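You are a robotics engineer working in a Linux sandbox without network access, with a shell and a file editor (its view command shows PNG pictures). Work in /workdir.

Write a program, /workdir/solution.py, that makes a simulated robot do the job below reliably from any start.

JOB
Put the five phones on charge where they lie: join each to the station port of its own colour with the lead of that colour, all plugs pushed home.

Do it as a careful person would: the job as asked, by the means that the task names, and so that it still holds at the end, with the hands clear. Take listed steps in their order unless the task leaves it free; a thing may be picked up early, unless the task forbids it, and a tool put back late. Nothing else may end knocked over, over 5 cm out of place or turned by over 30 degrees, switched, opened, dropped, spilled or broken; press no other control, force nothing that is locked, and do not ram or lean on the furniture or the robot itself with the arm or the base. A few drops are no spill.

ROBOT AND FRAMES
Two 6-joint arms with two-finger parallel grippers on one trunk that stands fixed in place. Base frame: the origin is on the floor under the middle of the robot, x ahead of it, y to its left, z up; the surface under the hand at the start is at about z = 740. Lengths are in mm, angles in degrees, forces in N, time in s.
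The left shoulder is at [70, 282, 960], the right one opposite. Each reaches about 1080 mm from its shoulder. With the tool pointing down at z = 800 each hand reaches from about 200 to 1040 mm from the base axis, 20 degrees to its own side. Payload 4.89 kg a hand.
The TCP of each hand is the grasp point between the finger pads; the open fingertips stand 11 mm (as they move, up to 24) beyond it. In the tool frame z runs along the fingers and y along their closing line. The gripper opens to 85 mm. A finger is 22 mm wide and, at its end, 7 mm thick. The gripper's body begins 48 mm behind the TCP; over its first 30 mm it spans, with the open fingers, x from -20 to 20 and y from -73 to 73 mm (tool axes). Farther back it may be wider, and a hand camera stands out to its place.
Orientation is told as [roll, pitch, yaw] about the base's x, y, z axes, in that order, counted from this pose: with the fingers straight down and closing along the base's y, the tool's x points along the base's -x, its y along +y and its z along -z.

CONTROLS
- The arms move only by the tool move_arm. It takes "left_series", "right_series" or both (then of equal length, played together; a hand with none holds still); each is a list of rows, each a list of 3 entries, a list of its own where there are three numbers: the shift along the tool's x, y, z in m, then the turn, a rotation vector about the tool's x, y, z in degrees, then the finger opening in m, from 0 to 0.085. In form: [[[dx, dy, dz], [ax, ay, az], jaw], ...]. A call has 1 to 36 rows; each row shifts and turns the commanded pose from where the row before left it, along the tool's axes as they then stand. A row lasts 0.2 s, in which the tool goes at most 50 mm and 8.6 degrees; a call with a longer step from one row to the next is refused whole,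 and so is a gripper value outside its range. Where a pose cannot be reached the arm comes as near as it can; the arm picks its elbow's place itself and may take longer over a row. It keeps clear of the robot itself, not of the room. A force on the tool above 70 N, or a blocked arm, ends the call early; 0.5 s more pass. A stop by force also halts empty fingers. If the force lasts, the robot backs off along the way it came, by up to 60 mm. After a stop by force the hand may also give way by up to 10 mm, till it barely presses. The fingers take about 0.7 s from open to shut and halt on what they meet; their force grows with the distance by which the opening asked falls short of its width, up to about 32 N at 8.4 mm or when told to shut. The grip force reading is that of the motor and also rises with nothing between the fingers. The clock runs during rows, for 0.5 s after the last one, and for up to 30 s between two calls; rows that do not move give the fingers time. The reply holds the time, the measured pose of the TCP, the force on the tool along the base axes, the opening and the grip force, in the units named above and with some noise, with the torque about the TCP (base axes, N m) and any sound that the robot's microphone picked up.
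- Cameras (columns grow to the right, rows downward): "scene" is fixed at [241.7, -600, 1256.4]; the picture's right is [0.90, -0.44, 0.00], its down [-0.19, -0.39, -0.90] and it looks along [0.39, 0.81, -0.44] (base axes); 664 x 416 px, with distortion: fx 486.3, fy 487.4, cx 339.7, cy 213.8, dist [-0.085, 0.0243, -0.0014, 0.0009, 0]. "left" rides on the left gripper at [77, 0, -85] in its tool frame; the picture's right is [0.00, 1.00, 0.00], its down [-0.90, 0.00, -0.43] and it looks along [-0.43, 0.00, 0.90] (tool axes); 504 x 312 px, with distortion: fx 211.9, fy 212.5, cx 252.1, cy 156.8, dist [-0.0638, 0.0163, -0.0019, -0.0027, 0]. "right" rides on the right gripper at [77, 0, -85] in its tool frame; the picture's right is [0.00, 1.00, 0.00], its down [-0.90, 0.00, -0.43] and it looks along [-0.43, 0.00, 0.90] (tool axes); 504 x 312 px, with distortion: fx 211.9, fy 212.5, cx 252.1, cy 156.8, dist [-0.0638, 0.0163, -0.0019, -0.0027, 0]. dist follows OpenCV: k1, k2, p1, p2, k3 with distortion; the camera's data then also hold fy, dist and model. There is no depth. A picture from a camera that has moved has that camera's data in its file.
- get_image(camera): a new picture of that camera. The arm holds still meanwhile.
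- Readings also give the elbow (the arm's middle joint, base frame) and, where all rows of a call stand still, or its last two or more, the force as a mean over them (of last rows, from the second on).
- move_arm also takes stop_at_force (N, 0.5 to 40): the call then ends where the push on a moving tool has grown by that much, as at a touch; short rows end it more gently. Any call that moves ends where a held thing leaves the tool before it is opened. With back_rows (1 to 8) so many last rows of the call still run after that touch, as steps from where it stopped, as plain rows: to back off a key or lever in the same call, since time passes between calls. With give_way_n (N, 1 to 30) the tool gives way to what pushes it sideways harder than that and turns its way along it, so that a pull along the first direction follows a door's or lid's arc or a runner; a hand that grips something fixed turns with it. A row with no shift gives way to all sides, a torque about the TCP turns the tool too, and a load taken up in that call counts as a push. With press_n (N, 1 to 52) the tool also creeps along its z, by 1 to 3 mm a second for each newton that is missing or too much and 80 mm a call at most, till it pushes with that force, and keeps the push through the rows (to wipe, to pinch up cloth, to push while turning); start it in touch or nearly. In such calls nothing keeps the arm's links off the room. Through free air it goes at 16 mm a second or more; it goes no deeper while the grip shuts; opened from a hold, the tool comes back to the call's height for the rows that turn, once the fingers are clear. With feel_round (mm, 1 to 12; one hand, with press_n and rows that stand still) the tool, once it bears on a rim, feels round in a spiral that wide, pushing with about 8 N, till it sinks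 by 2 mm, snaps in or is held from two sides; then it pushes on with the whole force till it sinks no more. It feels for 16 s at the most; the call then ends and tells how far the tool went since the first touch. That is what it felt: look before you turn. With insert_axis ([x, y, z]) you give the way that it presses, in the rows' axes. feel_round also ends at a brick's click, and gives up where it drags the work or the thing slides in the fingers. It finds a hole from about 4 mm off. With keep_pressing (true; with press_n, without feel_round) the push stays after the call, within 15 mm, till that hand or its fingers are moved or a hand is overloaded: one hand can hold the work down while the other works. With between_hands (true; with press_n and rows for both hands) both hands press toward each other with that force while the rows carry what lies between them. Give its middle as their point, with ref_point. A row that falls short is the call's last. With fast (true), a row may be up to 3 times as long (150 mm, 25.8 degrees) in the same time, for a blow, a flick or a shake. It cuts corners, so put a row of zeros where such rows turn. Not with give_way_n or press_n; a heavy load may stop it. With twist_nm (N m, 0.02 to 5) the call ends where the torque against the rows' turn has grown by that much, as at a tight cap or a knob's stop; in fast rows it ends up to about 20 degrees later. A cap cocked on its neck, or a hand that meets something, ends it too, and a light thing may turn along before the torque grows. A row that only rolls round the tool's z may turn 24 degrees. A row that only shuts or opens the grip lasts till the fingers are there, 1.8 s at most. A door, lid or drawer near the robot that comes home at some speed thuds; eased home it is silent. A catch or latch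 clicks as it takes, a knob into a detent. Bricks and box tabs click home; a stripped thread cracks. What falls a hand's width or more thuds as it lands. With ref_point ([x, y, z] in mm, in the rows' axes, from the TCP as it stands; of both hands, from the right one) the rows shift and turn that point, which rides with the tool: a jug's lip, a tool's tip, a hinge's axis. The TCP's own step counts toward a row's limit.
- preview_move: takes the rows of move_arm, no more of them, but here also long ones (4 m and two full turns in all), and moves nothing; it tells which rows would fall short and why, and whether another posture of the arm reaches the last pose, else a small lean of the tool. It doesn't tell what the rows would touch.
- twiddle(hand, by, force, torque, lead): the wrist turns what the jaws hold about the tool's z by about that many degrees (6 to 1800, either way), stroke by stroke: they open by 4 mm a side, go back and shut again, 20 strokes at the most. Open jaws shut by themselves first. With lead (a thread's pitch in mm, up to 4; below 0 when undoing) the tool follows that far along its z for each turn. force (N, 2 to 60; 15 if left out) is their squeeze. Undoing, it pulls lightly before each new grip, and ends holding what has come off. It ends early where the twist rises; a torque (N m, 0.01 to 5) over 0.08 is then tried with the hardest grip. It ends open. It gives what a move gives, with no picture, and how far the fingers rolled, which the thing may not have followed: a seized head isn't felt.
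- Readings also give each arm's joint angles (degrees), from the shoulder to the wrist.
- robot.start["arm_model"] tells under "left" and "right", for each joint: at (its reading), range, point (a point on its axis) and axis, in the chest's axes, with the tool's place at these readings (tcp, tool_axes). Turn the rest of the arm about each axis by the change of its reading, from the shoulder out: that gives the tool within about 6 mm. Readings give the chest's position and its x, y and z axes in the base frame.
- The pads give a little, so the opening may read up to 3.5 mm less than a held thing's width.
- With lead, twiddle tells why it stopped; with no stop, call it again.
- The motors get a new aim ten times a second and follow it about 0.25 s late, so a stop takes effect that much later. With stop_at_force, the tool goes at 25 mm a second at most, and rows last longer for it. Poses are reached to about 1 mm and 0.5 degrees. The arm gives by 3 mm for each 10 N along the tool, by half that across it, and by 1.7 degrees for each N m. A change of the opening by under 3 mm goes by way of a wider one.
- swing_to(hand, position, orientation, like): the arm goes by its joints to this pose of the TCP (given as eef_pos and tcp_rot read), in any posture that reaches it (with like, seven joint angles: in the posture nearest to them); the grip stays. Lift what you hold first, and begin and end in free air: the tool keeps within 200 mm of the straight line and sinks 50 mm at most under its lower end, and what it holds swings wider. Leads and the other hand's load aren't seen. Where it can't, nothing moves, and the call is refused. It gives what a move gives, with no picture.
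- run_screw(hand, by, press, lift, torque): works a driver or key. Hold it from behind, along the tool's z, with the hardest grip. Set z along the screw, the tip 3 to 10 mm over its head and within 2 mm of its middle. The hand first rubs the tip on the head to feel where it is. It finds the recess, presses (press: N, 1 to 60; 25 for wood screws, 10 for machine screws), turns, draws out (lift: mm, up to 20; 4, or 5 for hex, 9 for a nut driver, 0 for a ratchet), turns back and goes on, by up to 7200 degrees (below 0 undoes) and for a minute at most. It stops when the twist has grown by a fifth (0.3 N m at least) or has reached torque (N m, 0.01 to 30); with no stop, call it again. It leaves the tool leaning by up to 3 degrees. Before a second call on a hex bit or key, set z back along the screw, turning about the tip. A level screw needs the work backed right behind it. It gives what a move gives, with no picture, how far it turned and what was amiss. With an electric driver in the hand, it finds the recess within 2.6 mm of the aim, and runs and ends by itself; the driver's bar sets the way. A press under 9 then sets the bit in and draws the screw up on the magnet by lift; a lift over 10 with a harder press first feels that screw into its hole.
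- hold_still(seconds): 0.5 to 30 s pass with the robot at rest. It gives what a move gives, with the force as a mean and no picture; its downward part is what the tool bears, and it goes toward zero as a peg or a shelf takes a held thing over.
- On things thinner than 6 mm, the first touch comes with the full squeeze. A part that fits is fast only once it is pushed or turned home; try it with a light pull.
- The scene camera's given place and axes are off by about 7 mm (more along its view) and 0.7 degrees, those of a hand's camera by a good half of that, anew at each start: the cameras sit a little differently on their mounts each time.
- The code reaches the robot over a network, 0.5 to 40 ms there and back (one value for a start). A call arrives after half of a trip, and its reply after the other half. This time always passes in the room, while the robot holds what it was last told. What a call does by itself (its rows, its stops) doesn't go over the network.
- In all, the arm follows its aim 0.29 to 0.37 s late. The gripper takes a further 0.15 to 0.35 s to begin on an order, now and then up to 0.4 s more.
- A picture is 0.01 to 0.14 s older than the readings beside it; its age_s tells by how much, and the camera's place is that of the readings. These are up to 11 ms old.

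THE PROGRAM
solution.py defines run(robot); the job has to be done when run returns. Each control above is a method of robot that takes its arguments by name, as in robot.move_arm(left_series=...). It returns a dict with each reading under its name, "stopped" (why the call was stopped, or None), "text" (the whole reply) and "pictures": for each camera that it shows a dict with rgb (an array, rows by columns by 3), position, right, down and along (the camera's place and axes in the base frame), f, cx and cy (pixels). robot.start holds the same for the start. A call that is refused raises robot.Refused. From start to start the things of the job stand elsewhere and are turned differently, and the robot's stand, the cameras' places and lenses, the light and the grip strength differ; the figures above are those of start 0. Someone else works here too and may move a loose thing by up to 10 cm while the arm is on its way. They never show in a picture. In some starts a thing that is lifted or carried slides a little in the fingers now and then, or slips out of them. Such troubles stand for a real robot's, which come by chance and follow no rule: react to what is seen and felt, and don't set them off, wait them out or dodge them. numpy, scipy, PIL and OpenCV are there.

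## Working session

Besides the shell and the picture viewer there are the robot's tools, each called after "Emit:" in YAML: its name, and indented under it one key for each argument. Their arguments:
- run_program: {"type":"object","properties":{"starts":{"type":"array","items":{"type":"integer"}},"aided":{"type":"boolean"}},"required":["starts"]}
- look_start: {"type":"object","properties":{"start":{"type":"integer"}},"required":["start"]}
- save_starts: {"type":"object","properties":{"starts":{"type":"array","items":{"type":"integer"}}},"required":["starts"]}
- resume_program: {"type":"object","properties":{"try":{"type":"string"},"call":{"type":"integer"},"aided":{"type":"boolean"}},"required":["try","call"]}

Start 0 reads:
clock: 0.0
left_eef_pos: [648.6, 326.2, 1106.0]
left_tcp_rot: [0.0, 0.0, 0.0]
left_force: [0.2, 0.4, -0.6]
left_wrist_torque: [0.03, -0.01, -0.01]
left_width: 85.0
left_grasp_force: 0.1
left_joint angles: [-4.0, 12.2, 0.0, 81.8, 94.0, 90.0, -4.0]
left_elbow: [149.3, 419.5, 1373.0]
right_eef_pos: [538.5, -155.0, 1109.4]
right_tcp_rot: [0.1, -0.1, 0.0]
right_force: [0.0, -0.4, 0.3]
right_wrist_torque: [0.02, -0.01, 0.0]
right_width: 85.0
right_grasp_force: 0.1
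right_joint angles: [14.8, 5.3, 0.0, 89.4, 94.7, 89.9, 14.8]
right_elbow: [97.0, -399.4, 1381.2]
chest position: [0.1, 0.1, 960.1]
chest axes: [[1.0, -0.0002, 0.0], [0.0002, 1.0, 0.0], [0.0, 0.0, 1.0]]
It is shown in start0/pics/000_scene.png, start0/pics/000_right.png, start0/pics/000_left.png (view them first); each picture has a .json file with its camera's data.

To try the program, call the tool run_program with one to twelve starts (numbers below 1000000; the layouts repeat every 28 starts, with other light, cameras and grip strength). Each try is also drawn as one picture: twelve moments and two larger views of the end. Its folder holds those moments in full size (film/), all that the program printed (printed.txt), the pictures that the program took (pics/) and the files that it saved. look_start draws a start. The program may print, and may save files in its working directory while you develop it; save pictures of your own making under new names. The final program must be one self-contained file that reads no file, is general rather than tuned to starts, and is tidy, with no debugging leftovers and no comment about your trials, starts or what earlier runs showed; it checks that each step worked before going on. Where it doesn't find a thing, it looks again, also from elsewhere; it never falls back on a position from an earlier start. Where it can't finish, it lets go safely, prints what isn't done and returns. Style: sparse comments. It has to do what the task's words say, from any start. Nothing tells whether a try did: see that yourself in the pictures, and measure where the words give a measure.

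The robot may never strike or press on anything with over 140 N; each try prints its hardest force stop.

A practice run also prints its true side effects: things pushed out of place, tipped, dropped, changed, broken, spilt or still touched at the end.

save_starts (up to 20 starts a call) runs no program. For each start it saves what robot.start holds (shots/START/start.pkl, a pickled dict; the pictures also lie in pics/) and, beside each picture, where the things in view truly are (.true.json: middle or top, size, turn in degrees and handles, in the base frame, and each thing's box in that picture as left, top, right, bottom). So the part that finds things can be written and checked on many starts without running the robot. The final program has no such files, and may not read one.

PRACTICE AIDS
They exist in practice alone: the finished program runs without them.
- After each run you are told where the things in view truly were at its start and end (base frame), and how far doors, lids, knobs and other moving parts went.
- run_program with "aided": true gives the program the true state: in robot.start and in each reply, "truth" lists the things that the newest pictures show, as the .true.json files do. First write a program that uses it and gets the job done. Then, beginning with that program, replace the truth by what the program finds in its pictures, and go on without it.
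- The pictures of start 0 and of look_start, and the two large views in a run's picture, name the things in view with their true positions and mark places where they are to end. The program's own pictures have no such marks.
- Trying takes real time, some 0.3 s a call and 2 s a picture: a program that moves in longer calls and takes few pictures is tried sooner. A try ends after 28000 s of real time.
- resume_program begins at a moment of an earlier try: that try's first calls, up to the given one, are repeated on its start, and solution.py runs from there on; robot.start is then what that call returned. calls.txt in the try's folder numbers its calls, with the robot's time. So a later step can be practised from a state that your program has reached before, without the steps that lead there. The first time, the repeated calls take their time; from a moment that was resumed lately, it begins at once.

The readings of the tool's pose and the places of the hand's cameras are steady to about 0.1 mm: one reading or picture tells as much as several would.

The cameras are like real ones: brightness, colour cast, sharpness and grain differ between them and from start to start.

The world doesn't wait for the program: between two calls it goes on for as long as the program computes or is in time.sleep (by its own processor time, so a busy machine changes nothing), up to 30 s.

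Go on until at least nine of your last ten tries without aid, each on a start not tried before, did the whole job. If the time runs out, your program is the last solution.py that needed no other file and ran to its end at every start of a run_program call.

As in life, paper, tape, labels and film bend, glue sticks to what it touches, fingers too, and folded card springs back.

```bash
cd /workdir; ls -laR . | head -50; cat start0/pics/*.json; nproc; free -g; python3 -c "import cv2, scipy, numpy; print(cv2.__version__, scipy.__version__, numpy.__version__)"; pip list 2>/dev/null
```

```text
.:
total 16
drwxr-xr-x  4 agent agent 4096 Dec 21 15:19 .
drwxr-xr-x 22 root  root  4096 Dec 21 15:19 ..
drwxr-xr-x  2 agent agent 4096 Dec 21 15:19 pics
drwxr-xr-x  3 agent agent 4096 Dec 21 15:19 start0

./pics:
total 8
drwxr-xr-x 2 agent agent 4096 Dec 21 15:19 .
drwxr-xr-x 4 agent agent 4096 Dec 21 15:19 ..

./start0:
total 12
drwxr-xr-x 3 agent agent 4096 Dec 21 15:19 .
drwxr-xr-x 4 agent agent 4096 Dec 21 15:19 ..
drwxr-xr-x 2 agent agent 4096 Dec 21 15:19 pics

./start0/pics:
total 788
drwxr-xr-x 2 agent agent   4096 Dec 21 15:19 .
drwxr-xr-x 3 agent agent   4096 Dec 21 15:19 ..
-rw-r--r-- 1 agent agent    272 Jan  1  1970 000_left.json
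-rw-r--r-- 1 agent agent 215097 Jan  1  1970 000_left.png
-rw-r--r-- 1 agent agent    276 Jan  1  1970 000_right.json
-rw-r--r-- 1 agent agent 224198 Jan  1  1970 000_right.png
-rw-r--r-- 1 agent agent    274 Jan  1  1970 000_scene.json
-rw-r--r-- 1 agent agent 343338 Jan  1  1970 000_scene.png
{"position": [571.4, 326.2, 1190.5], "right": [0.0001, 1.0, -0.002], "down": [0.9033, 0.0008, 0.4291], "along": [0.4291, -0.0018, -0.9033], "f": 211.9, "cx": 252.1, "cy": 156.8, "fy": 212.5, "dist": [-0.0638, 0.0163, -0.0019, -0.0027, 0], "model": "radial", "age_s": 0.05}{"position": [460.9, -155.4, 1193.0], "right": [0.0007, 1.0, -0.0006], "down": [0.9031, -0.0003, 0.4294], "along": [0.4294, -0.0008, -0.9031], "f": 211.9, "cx": 252.1, "cy": 156.8, "fy": 212.5, "dist": [-0.0638, 0.0163, -0.0019, -0.0027, 0], "model": "radial", "age_s": 0.036}{"position": [241.7, -600.0, 1256.4], "right": [0.8993, -0.4373, 0.0], "down": [-0.1918, -0.3945, -0.8986], "along": [0.393, 0.8082, -0.4387], "f": 486.3, "cx": 339.7, "cy": 213.8, "fy": 487.4, "dist": [-0.085, 0.0243, -0.0014, 0.0009, 0], "model": "radial", "age_s": 0.024}2
               total        used        free      shared  buff/cache   available
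Mem:               3           0           3           0           0           3
Swap:              0           0           0
4.12.0 1.16.1 2.3.5
```

View /workdir/start0/pics/000_scene.png

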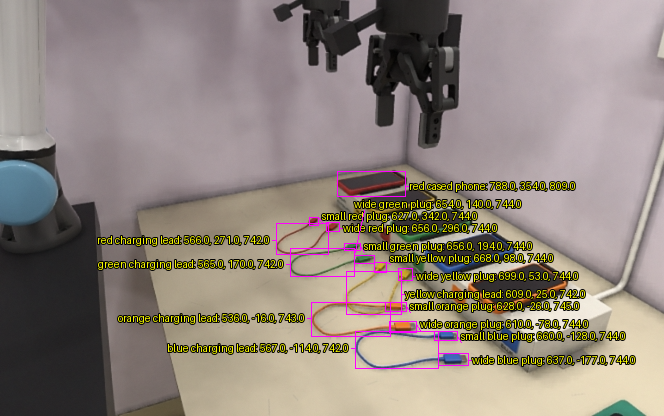

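View /workdir/start0/pics/000_right.png

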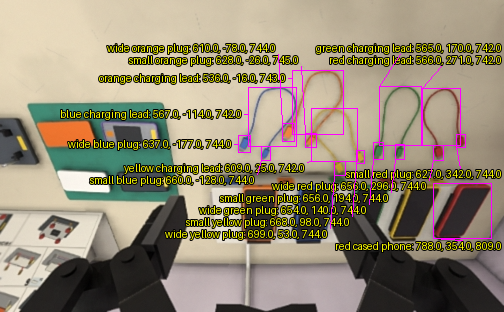

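View /workdir/start0/pics/000_left.png

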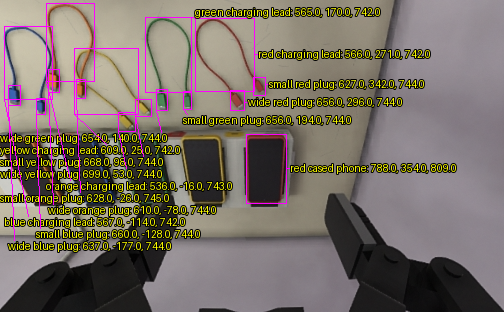

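Emit:
save_starts:
  starts: [0,1,2,3,4,5,6,7,8,9,10,11,12,13]

```text
shots/0: start.pkl, pics/000_scene.true.json, pics/000_right.true.json, pics/000_left.true.json
shots/1: start.pkl, pics/000_scene.true.json, pics/000_right.true.json, pics/000_left.true.json
shots/2: start.pkl, pics/000_scene.true.json, pics/000_right.true.json, pics/000_left.true.json
shots/3: start.pkl, pics/000_scene.true.json, pics/000_right.true.json, pics/000_left.true.json
shots/4: start.pkl, pics/000_scene.true.json, pics/000_right.true.json, pics/000_left.true.json
shots/5: start.pkl, pics/000_scene.true.json, pics/000_right.true.json, pics/000_left.true.json
shots/6: start.pkl, pics/000_scene.true.json, pics/000_right.true.json, pics/000_left.true.json
shots/7: start.pkl, pics/000_scene.true.json, pics/000_right.true.json, pics/000_left.true.json
shots/8: start.pkl, pics/000_scene.true.json, pics/000_right.true.json, pics/000_left.true.json
shots/9: start.pkl, pics/000_scene.true.json, pics/000_right.true.json, pics/000_left.true.json
shots/10: start.pkl, pics/000_scene.true.json, pics/000_right.true.json, pics/000_left.true.json
shots/11: start.pkl, pics/000_scene.true.json, pics/000_right.true.json, pics/000_left.true.json
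shots/12: start.pkl, pics/000_scene.true.json, pics/000_right.true.json, pics/000_left.true.json
shots/13: start.pkl, pics/000_scene.true.json, pics/000_right.true.json, pics/000_left.true.json
```

Emit:
look_start:
  start: 1

```text
clock: 0.0
left_eef_pos: [513.8, 333.2, 1065.4]
left_tcp_rot: [0.0, 0.0, 0.0]
left_force: [0.0, -0.1, -0.1]
left_wrist_torque: [0.01, -0.03, 0.0]
left_width: 85.4
left_grasp_force: 0.0
left_joint angles: [-6.1, -5.8, 0.0, 106.9, 101.1, 90.0, -6.1]
left_elbow: [20.9, 410.9, 1386.6]
right_eef_pos: [654.8, -205.2, 1046.7]
right_tcp_rot: [0.0, 0.0, 0.0]
right_force: [0.0, 0.6, -0.4]
right_wrist_torque: [-0.01, 0.0, -0.02]
right_width: 85.0
right_grasp_force: 0.2
right_joint angles: [7.6, 18.3, 0.0, 82.7, 101.0, 90.0, 7.7]
right_elbow: [194.4, -396.1, 1366.6]
chest position: [-0.2, 0.1, 959.9]
chest axes: [[1.0, -0.0002, 0.0], [0.0002, 1.0, 0.0], [0.0, 0.0, 1.0]]
pictures: runs/002_start1/pics/000_scene.png, runs/002_start1/pics/000_right.png, runs/002_start1/pics/000_left.png
```

Emit:
save_starts:
  starts: [14,15,16,17,18,19,20,21,22,23,24,25,26,27]

```text
shots/14: start.pkl, pics/000_scene.true.json, pics/000_right.true.json, pics/000_left.true.json
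shots/15: start.pkl, pics/000_scene.true.json, pics/000_right.true.json, pics/000_left.true.json
shots/16: start.pkl, pics/000_scene.true.json, pics/000_right.true.json, pics/000_left.true.json
shots/17: start.pkl, pics/000_scene.true.json, pics/000_right.true.json, pics/000_left.true.json
shots/18: start.pkl, pics/000_scene.true.json, pics/000_right.true.json, pics/000_left.true.json
shots/19: start.pkl, pics/000_scene.true.json, pics/000_right.true.json, pics/000_left.true.json
shots/20: start.pkl, pics/000_scene.true.json, pics/000_right.true.json, pics/000_left.true.json
shots/21: start.pkl, pics/000_scene.true.json, pics/000_right.true.json, pics/000_left.true.json
shots/22: start.pkl, pics/000_scene.true.json, pics/000_right.true.json, pics/000_left.true.json
shots/23: start.pkl, pics/000_scene.true.json, pics/000_right.true.json, pics/000_left.true.json
shots/24: start.pkl, pics/000_scene.true.json, pics/000_right.true.json, pics/000_left.true.json
shots/25: start.pkl, pics/000_scene.true.json, pics/000_right.true.json, pics/000_left.true.json
shots/26: start.pkl, pics/000_scene.true.json, pics/000_right.true.json, pics/000_left.true.json
shots/27: start.pkl, pics/000_scene.true.json, pics/000_right.true.json, pics/000_left.true.json
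```

```bash
cd /workdir; ls -R shots/0; for f in shots/0/pics/*.true.json; do echo $f; cat $f; echo; done; python3 -c "
import pickle
s=pickle.load(open('shots/0/start.pkl','rb'))
for k,v in s.items():
    if k=='pictures':
        for c,p in v.items():
            print(c,{kk:(vv if kk!='rgb' else vv.shape) for kk,vv in p.items()})
    else: print(k,v)
"
```

```text
shots/0:
pics
start.pkl

shots/0/pics:
000_left.json
000_left.png
000_left.true.json
000_right.json
000_right.png
000_right.true.json
000_scene.json
000_scene.png
000_scene.true.json
shots/0/pics/000_left.true.json
{"time_s": 0.0, "things": [{"name": "red charging lead", "centre": [566.0, 271.0, 742.0], "corners": [[638.0, 285.0, 744.0], [612.0, 332.0, 744.0], [512.0, 267.0, 742.0], [533.0, 227.0, 742.0]], "top_z": 744.0, "box": [195, 18, 254, 91]}, {"name": "small red plug", "centre": [627.0, 342.0, 744.0], "size": [13.0, 9.0, 38.0], "yaw": -57.0, "tilt": 90, "foot_top_z": [740.0, 749.0], "box": [253, 77, 265, 95]}, {"name": "wide red plug", "centre": [656.0, 296.0, 744.0], "size": [16.0, 9.0, 44.0], "yaw": -57.0, "tilt": 90, "foot_top_z": [740.0, 749.0], "box": [230, 90, 244, 110]}, {"name": "green charging lead", "centre": [565.0, 170.0, 742.0], "corners": [[638.0, 195.0, 744.0], [527.0, 201.0, 742.0], [516.0, 143.0, 742.0], [633.0, 141.0, 744.0]], "top_z": 744.0, "box": [145, 17, 191, 92]}, {"name": "small green plug", "centre": [656.0, 194.0, 744.0], "size": [13.0, 9.0, 38.0], "yaw": -92.0, "tilt": 90, "foot_top_z": [740.0, 749.0], "box": [183, 91, 191, 109]}, {"name": "wide green plug", "centre": [654.0, 140.0, 744.0], "size": [16.0, 9.0, 44.0], "yaw": -92.0, "tilt": 90, "foot_top_z": [740.0, 749.0], "box": [156, 89, 167, 110]}, {"name": "yellow charging lead", "centre": [609.0, 25.0, 742.0], "corners":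 [[681.0, 41.0, 744.0], [654.0, 88.0, 744.0], [559.0, 20.0, 742.0], [594.0, -26.0, 742.0]], "top_z": 744.0, "box": [74, 48, 138, 114]}, {"name": "small yellow plug", "centre": [668.0, 98.0, 744.0], "size": [13.0, 9.0, 38.0], "yaw": -56.0, "tilt": 90, "foot_top_z": [740.0, 749.0], "box": [135, 99, 151, 116]}, {"name": "wide yellow plug", "centre": [699.0, 53.0, 744.0], "size": [16.0, 9.0, 44.0], "yaw": -57.0, "tilt": 90, "foot_top_z": [740.0, 749.0], "box": [118, 112, 135, 131]}, {"name": "orange charging lead", "centre": [536.0, -16.0, 743.0], "corners": [[611.0, -19.0, 746.0], [499.0, 21.0, 742.0], [486.0, -33.0, 742.0], [590.0, -70.0, 744.0]], "top_z": 746.0, "box": [46, 3, 94, 81]}, {"name": "small orange plug", "centre": [628.0, -26.0, 745.0], "size": [13.0, 9.0, 38.0], "yaw": -115.0, "tilt": 86, "foot_top_z": [740.0, 751.0], "box": [76, 79, 85, 98]}, {"name": "wide orange plug", "centre": [610.0, -78.0, 744.0], "size": [16.0, 9.0, 44.0], "yaw": -113.0, "tilt": 90, "foot_top_z": [740.0, 749.0], "box": [48, 69, 59, 92]}, {"name": "blue charging lead", "centre": [567.0, -114.0, 742.0], "corners": [[644.0, -121.0, 744.0], [540.0, -70.0, 742.0], [518.0, -126.0, 742.0], [618.0, -168.0, 744.0]], "top_z": 744.0, "box": [4, 26, 52, 99]}, {"name": "small blue plug", "centre": [660.0, -128.0, 744.0], "size": [13.0, 9.0, 38.0], "yaw": -115.0, "tilt": 90, "foot_top_z": [740.0, 749.0], "box": [36, 98, 45, 114]}, {"name": "wide blue plug", "centre": [637.0, -177.0, 744.0], "size": [16.0, 9.0, 44.0], "yaw": -115.0, "tilt": 90, "foot_top_z": [740.0, 749.0], "box": [8, 85, 20, 105]}, {"name": "red cased phone", "centre": [788.0, 354.0, 809.0], "size": [76.0, 155.0, 14.0], "yaw": -90.0, "tilt": 0, "foot_top_z": [802.0, 816.0], "box": [246, 134, 286, 203]}]}
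shots/0/pics/000_right.true.json
{"time_s": 0.0, "things": [{"name": "red charging lead", "centre": [566.0, 271.0, 742.0], "corners": [[638.0, 285.0, 744.0], [612.0, 332.0, 744.0], [512.0, 267.0, 742.0], [533.0, 227.0, 742.0]], "top_z": 744.0, "box": [422, 88, 460, 145]}, {"name": "small red plug", "centre": [627.0, 342.0, 744.0], "size": [13.0, 9.0, 38.0], "yaw": -57.0, "tilt": 90, "foot_top_z": [740.0, 749.0], "box": [456, 134, 465, 147]}, {"name": "wide red plug", "centre": [656.0, 296.0, 744.0], "size": [16.0, 9.0, 44.0], "yaw": -57.0, "tilt": 90, "foot_top_z": [740.0, 749.0], "box": [433, 145, 443, 160]}, {"name": "green charging lead", "centre": [565.0, 170.0, 742.0], "corners": [[638.0, 195.0, 744.0], [527.0, 201.0, 742.0], [516.0, 143.0, 742.0], [633.0, 141.0, 744.0]], "top_z": 744.0, "box": [379, 86, 421, 145]}, {"name": "small green plug", "centre": [656.0, 194.0, 744.0], "size": [13.0, 9.0, 38.0], "yaw": -92.0, "tilt": 90, "foot_top_z": [740.0, 749.0], "box": [395, 144, 404, 159]}, {"name": "wide green plug", "centre": [654.0, 140.0, 744.0], "size": [16.0, 9.0, 44.0], "yaw": -92.0, "tilt": 90, "foot_top_z": [740.0, 749.0], "box": [373, 142, 383, 159]}, {"name": "yellow charging lead", "centre": [609.0, 25.0, 742.0], "corners": [[681.0, 41.0, 744.0], [654.0, 88.0, 744.0], [559.0, 20.0, 742.0], [594.0, -26.0, 742.0]], "top_z": 744.0, "box": [311, 108, 357, 161]}, {"name": "small yellow plug", "centre": [668.0, 98.0, 744.0], "size": [13.0, 9.0, 38.0], "yaw": -56.0, "tilt": 90, "foot_top_z": [740.0, 749.0], "box": [356, 150, 364, 163]}, {"name": "wide yellow plug", "centre": [699.0, 53.0, 744.0], "size": [16.0, 9.0, 44.0], "yaw": -57.0, "tilt": 90, "foot_top_z": [740.0, 749.0], "box": [334, 161, 345, 175]}, {"name": "orange charging lead", "centre": [536.0, -16.0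, 743.0], "corners": [[611.0, -19.0, 746.0], [499.0, 21.0, 742.0], [486.0, -33.0, 742.0], [590.0, -70.0, 744.0]], "top_z": 746.0, "box": [292, 70, 343, 134]}, {"name": "small orange plug", "centre": [628.0, -26.0, 745.0], "size": [13.0, 9.0, 38.0], "yaw": -115.0, "tilt": 86, "foot_top_z": [740.0, 751.0], "box": [305, 133, 316, 147]}, {"name": "wide orange plug", "centre": [610.0, -78.0, 744.0], "size": [16.0, 9.0, 44.0], "yaw": -113.0, "tilt": 90, "foot_top_z": [740.0, 749.0], "box": [282, 123, 294, 141]}, {"name": "blue charging lead", "centre": [567.0, -114.0, 742.0], "corners": [[644.0, -121.0, 744.0], [540.0, -70.0, 742.0], [518.0, -126.0, 742.0], [618.0, -168.0, 744.0]], "top_z": 744.0, "box": [248, 87, 296, 146]}, {"name": "small blue plug", "centre": [660.0, -128.0, 744.0], "size": [13.0, 9.0, 38.0], "yaw": -115.0, "tilt": 90, "foot_top_z": [740.0, 749.0], "box": [261, 146, 270, 160]}, {"name": "wide blue plug", "centre": [637.0, -177.0, 744.0], "size": [16.0, 9.0, 44.0], "yaw": -115.0, "tilt": 90, "foot_top_z": [740.0, 749.0], "box": [238, 135, 250, 152]}, {"name": "red cased phone", "centre": [788.0, 354.0, 809.0], "size": [76.0, 155.0, 14.0], "yaw": -90.0, "tilt": 0, "foot_top_z": [802.0, 816.0], "box": [433, 183, 491, 238]}]}
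shots/0/pics/000_scene.true.json
{"time_s": 0.0, "things": [{"name": "red charging lead", "centre": [566.0, 271.0, 742.0], "corners": [[638.0, 285.0, 744.0], [612.0, 332.0, 744.0], [512.0, 267.0, 742.0], [533.0, 227.0, 742.0]], "top_z": 744.0, "box": [276, 223, 328, 254]}, {"name": "small red plug", "centre": [627.0, 342.0, 744.0], "size": [13.0, 9.0, 38.0], "yaw": -57.0, "tilt": 90, "foot_top_z": [740.0, 749.0], "box": [309, 217, 318, 225]}, {"name": "wide red plug", "centre": [656.0, 296.0, 744.0], "size": [16.0, 9.0, 44.0], "yaw": -57.0, "tilt": 90, "foot_top_z": [740.0, 749.0], "box": [326, 222, 339, 231]}, {"name": "green charging lead", "centre": [565.0, 170.0, 742.0], "corners": [[638.0, 195.0, 744.0], [527.0, 201.0, 742.0], [516.0, 143.0, 742.0], [633.0, 141.0, 744.0]], "top_z": 744.0, "box": [290, 248, 354, 276]}, {"name": "small green plug", "centre": [656.0, 194.0, 744.0], "size": [13.0, 9.0, 38.0], "yaw": -92.0, "tilt": 90, "foot_top_z": [740.0, 749.0], "box": [344, 243, 360, 250]}, {"name": "wide green plug", "centre": [654.0, 140.0, 744.0], "size": [16.0, 9.0, 44.0], "yaw": -92.0, "tilt": 90, "foot_top_z": [740.0, 749.0], "box": [354, 255, 374, 263]}, {"name": "yellow charging lead", "centre": [609.0, 25.0, 742.0], "corners": [[681.0, 41.0, 744.0], [654.0, 88.0, 744.0], [559.0, 20.0, 742.0], [594.0, -26.0, 742.0]], "top_z": 744.0, "box": [346, 271, 401, 314]}, {"name": "small yellow plug", "centre": [668.0, 98.0, 744.0], "size": [13.0, 9.0, 38.0], "yaw": -56.0, "tilt": 90, "foot_top_z": [740.0, 749.0], "box": [374, 262, 386, 272]}, {"name": "wide yellow plug", "centre": [699.0, 53.0, 744.0], "size": [16.0, 9.0, 44.0], "yaw": -57.0, "tilt": 90, "foot_top_z": [740.0, 749.0], "box": [398, 268, 412, 280]}, {"name": "orange charging lead", "centre": [536.0, -16.0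, 743.0], "corners": [[611.0, -19.0, 746.0], [499.0, 21.0, 742.0], [486.0, -33.0, 742.0], [590.0, -70.0, 744.0]], "top_z": 746.0, "box": [311, 302, 390, 336]}, {"name": "small orange plug", "centre": [628.0, -26.0, 745.0], "size": [13.0, 9.0, 38.0], "yaw": -115.0, "tilt": 86, "foot_top_z": [740.0, 751.0], "box": [385, 302, 406, 311]}, {"name": "wide orange plug", "centre": [610.0, -78.0, 744.0], "size": [16.0, 9.0, 44.0], "yaw": -113.0, "tilt": 90, "foot_top_z": [740.0, 749.0], "box": [389, 321, 416, 332]}, {"name": "blue charging lead", "centre": [567.0, -114.0, 742.0], "corners": [[644.0, -121.0, 744.0], [540.0, -70.0, 742.0], [518.0, -126.0, 742.0], [618.0, -168.0, 744.0]], "top_z": 744.0, "box": [355, 331, 438, 368]}, {"name": "small blue plug", "centre": [660.0, -128.0, 744.0], "size": [13.0, 9.0, 38.0], "yaw": -115.0, "tilt": 90, "foot_top_z": [740.0, 749.0], "box": [434, 331, 457, 340]}, {"name": "wide blue plug", "centre": [637.0, -177.0, 744.0], "size": [16.0, 9.0, 44.0], "yaw": -115.0, "tilt": 90, "foot_top_z": [740.0, 749.0], "box": [438, 353, 468, 365]}, {"name": "red cased phone", "centre": [788.0, 354.0, 809.0], "size": [76.0, 155.0, 14.0], "yaw": -90.0, "tilt": 0, "foot_top_z": [802.0, 816.0], "box": [337, 171, 405, 196]}]}
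stopped None
text clock: 0.0
left_eef_pos: [648.6, 326.2, 1106.0]
left_tcp_rot: [0.0, 0.0, 0.0]
left_force: [0.2, 0.4, -0.6]
left_wrist_torque: [0.03, -0.01, -0.01]
left_width: 85.0
left_grasp_force: 0.1
left_joint angles: [-4.0, 12.2, 0.0, 81.8, 94.0, 90.0, -4.0]
left_elbow: [149.3, 419.5, 1373.0]
right_eef_pos: [538.5, -155.0, 1109.4]
right_tcp_rot: [0.1, -0.1, 0.0]
right_force: [0.0, -0.4, 0.3]
right_wrist_torque: [0.02, -0.01, 0.0]
right_width: 85.0
right_grasp_force: 0.1
right_joint angles: [14.8, 5.3, 0.0, 89.4, 94.7, 89.9, 14.8]
right_elbow: [97.0, -399.4, 1381.2]
chest position: [0.1, 0.1, 960.1]
chest axes: [[1.0, -0.0002, 0.0], [0.0002, 1.0, 0.0], [0.0, 0.0, 1.0]]
clock 0.0
left_eef_pos [648.6, 326.2, 1106.0]
left_tcp_rot [0.0, 0.0, 0.0]
left_force [0.2, 0.4, -0.6]
left_wrist_torque [0.03, -0.01, -0.01]
left_width 85.0
left_grasp_force 0.1
left_joint angles [-4.0, 12.2, 0.0, 81.8, 94.0, 90.0, -4.0]
left_elbow [149.3, 419.5, 1373.0]
right_eef_pos [538.5, -155.0, 1109.4]
right_tcp_rot [0.1, -0.1, 0.0]
right_force [0.0, -0.4, 0.3]
right_wrist_torque [0.02, -0.01, 0.0]
right_width 85.0
right_grasp_force 0.1
right_joint angles [14.8, 5.3, 0.0, 89.4, 94.7, 89.9, 14.8]
right_elbow [97.0, -399.4, 1381.2]
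chest position [0.1, 0.1, 960.1]
chest axes [[1.0, -0.0002, 0.0], [0.0002, 1.0, 0.0], [0.0, 0.0, 1.0]]
scene {'position': array([ 241.7, -600. , 1256.4]), 'right': array([ 0.8993, -0.4373,  0.    ]), 'down': array([-0.1918, -0.3945, -0.8986]), 'along': array([ 0.393 ,  0.8082, -0.4387]), 'f': 486.3, 'cx': 339.7, 'cy': 213.8, 'fy': 487.4, 'dist': array([-0.085 ,  0.0243, -0.0014,  0.0009,  0.    ]), 'model': 'radial', 'age_s': 0.024, 'rgb': (416, 664, 3)}
right {'position': array([ 460.9, -155.4, 1193. ]), 'right': array([ 7.e-04,  1.e+00, -6.e-04]), 'down': array([ 9.031e-01, -3.000e-04,  4.294e-01]), 'along': array([ 4.294e-01, -8.000e-04, -9.031e-01]), 'f': 211.9, 'cx': 252.1, 'cy': 156.8, 'fy': 212.5, 'dist': array([-0.0638,  0.0163, -0.0019, -0.0027,  0.    ]), 'model': 'radial', 'age_s': 0.036, 'rgb': (312, 504, 3)}
left {'position': array([ 571.4,  326.2, 1190.5]), 'right': array([ 1.e-04,  1.e+00, -2.e-03]), 'down': array([9.033e-01, 8.000e-04, 4.291e-01]), 'along': array([ 0.4291, -0.0018, -0.9033]), 'f': 211.9, 'cx': 252.1, 'cy': 156.8, 'fy': 212.5, 'dist': array([-0.0638,  0.0163, -0.0019, -0.0027,  0.    ]), 'model': 'radial', 'age_s': 0.05, 'rgb': (312, 504, 3)}
arm_model {'left': {'at': [-3.96, 12.18, 0.0, 81.83, 94.02, 89.98, -3.97], 'range': [[-170.0, 170.0], [-95.0, 112.0], [0.0, 0.0], [2.0, 164.0], [-66.0, 273.0], [-170.0, 170.0], [-175.0, 175.0]], 'point': [[60.0, 420.0, 0.0], [69.5, 282.3, 0.0], [69.5, 282.3, 0.0], [149.9, 419.2, 415.4], [540.0, 446.2, 388.0], [548.8, 319.5, 388.0], [648.6, 326.4, 288.0]], 'axis': [[0.0, 0.0, -1.0], [-0.0691, 0.9976, 0.0], [0.0, 0.0, 0.0], [-0.0691, 0.9976, 0.0], [0.0691, -0.9976, 0.0], [0.9976, 0.0691, 0.0002], [-0.0002, 0.0003, 1.0]], 'slides': [False, False, False, False, False, False, False], 'tcp': [648.6, 326.4,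 146.0], 'tool_axes': [[-1.0, 0.0001, -0.0002], [0.0001, 1.0, -0.0003], [0.0002, -0.0003, -1.0]]}, 'right': {'at': [14.78, 5.3, 0.0, 89.35, 94.73, 89.94, 14.81], 'range': [[-170.0, 170.0], [-95.0, 112.0], [0.0, 0.0], [2.0, 164.0], [-66.0, 273.0], [-170.0, 170.0], [-175.0, 175.0]], 'point': [[60.0, -420.0, 0.0], [24.8, -286.6, 0.0], [24.8, -286.6, 0.0], [96.2, -403.2, 423.2], [474.0, -303.6, 391.3], [441.6, -180.8, 391.3], [538.4, -155.1, 291.5]], 'axis': [[0.0, 0.0, 1.0], [-0.2551, 0.9669, 0.0], [0.0, 0.0, 0.0], [-0.2551, 0.9669, 0.0], [0.2551, -0.9669, 0.0], [-0.9669, -0.2551, -0.0012], [0.0009, 0.0013, -1.0]], 'slides': [False, False, False, False, False, False, False], 'tcp': [538.5, -154.9, 149.4], 'tool_axes': [[-1.0, 0.0007, -0.0009], [0.0007, 1.0, 0.0013], [0.0009, 0.0013, -1.0]]}}
```

View /workdir/runs/002_start1/pics/000_scene.png

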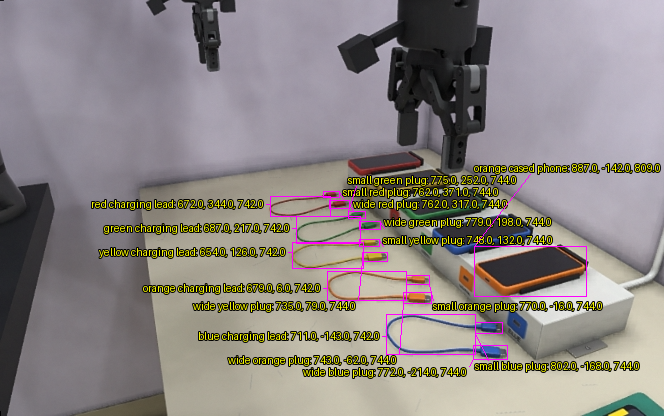

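```bash
cd /workdir; mkdir -p v; cat > show.py <<'E'
import pickle,sys,cv2,numpy as np
def load(s): return pickle.load(open(f'shots/{s}/start.pkl','rb'))
E
python3 -c "
from show import *
s=load(1)
im=s['pictures']['scene']['rgb'][130:416,240:664]
cv2.imwrite('v/a.png',cv2.resize(im[...,::-1],None,fx=3.5,fy=3.5,interpolation=cv2.INTER_CUBIC))
ims=[]
for k in range(28):
    ims.append(cv2.resize(load(k)['pictures']['scene']['rgb'][...,::-1],(498,312),interpolation=cv2.INTER_AREA))
    cv2.putText(ims[-1],str(k),(5,20),0,0.7,(0,255,255),2)
cv2.imwrite('v/b.png',np.vstack([np.hstack(ims[i*4:i*4+4]) for i in range(4)]))
cv2.imwrite('v/c.png',np.vstack([np.hstack(ims[i*4:i*4+4]) for i in range(4,7)]))
"
```

```text
(no output)
```

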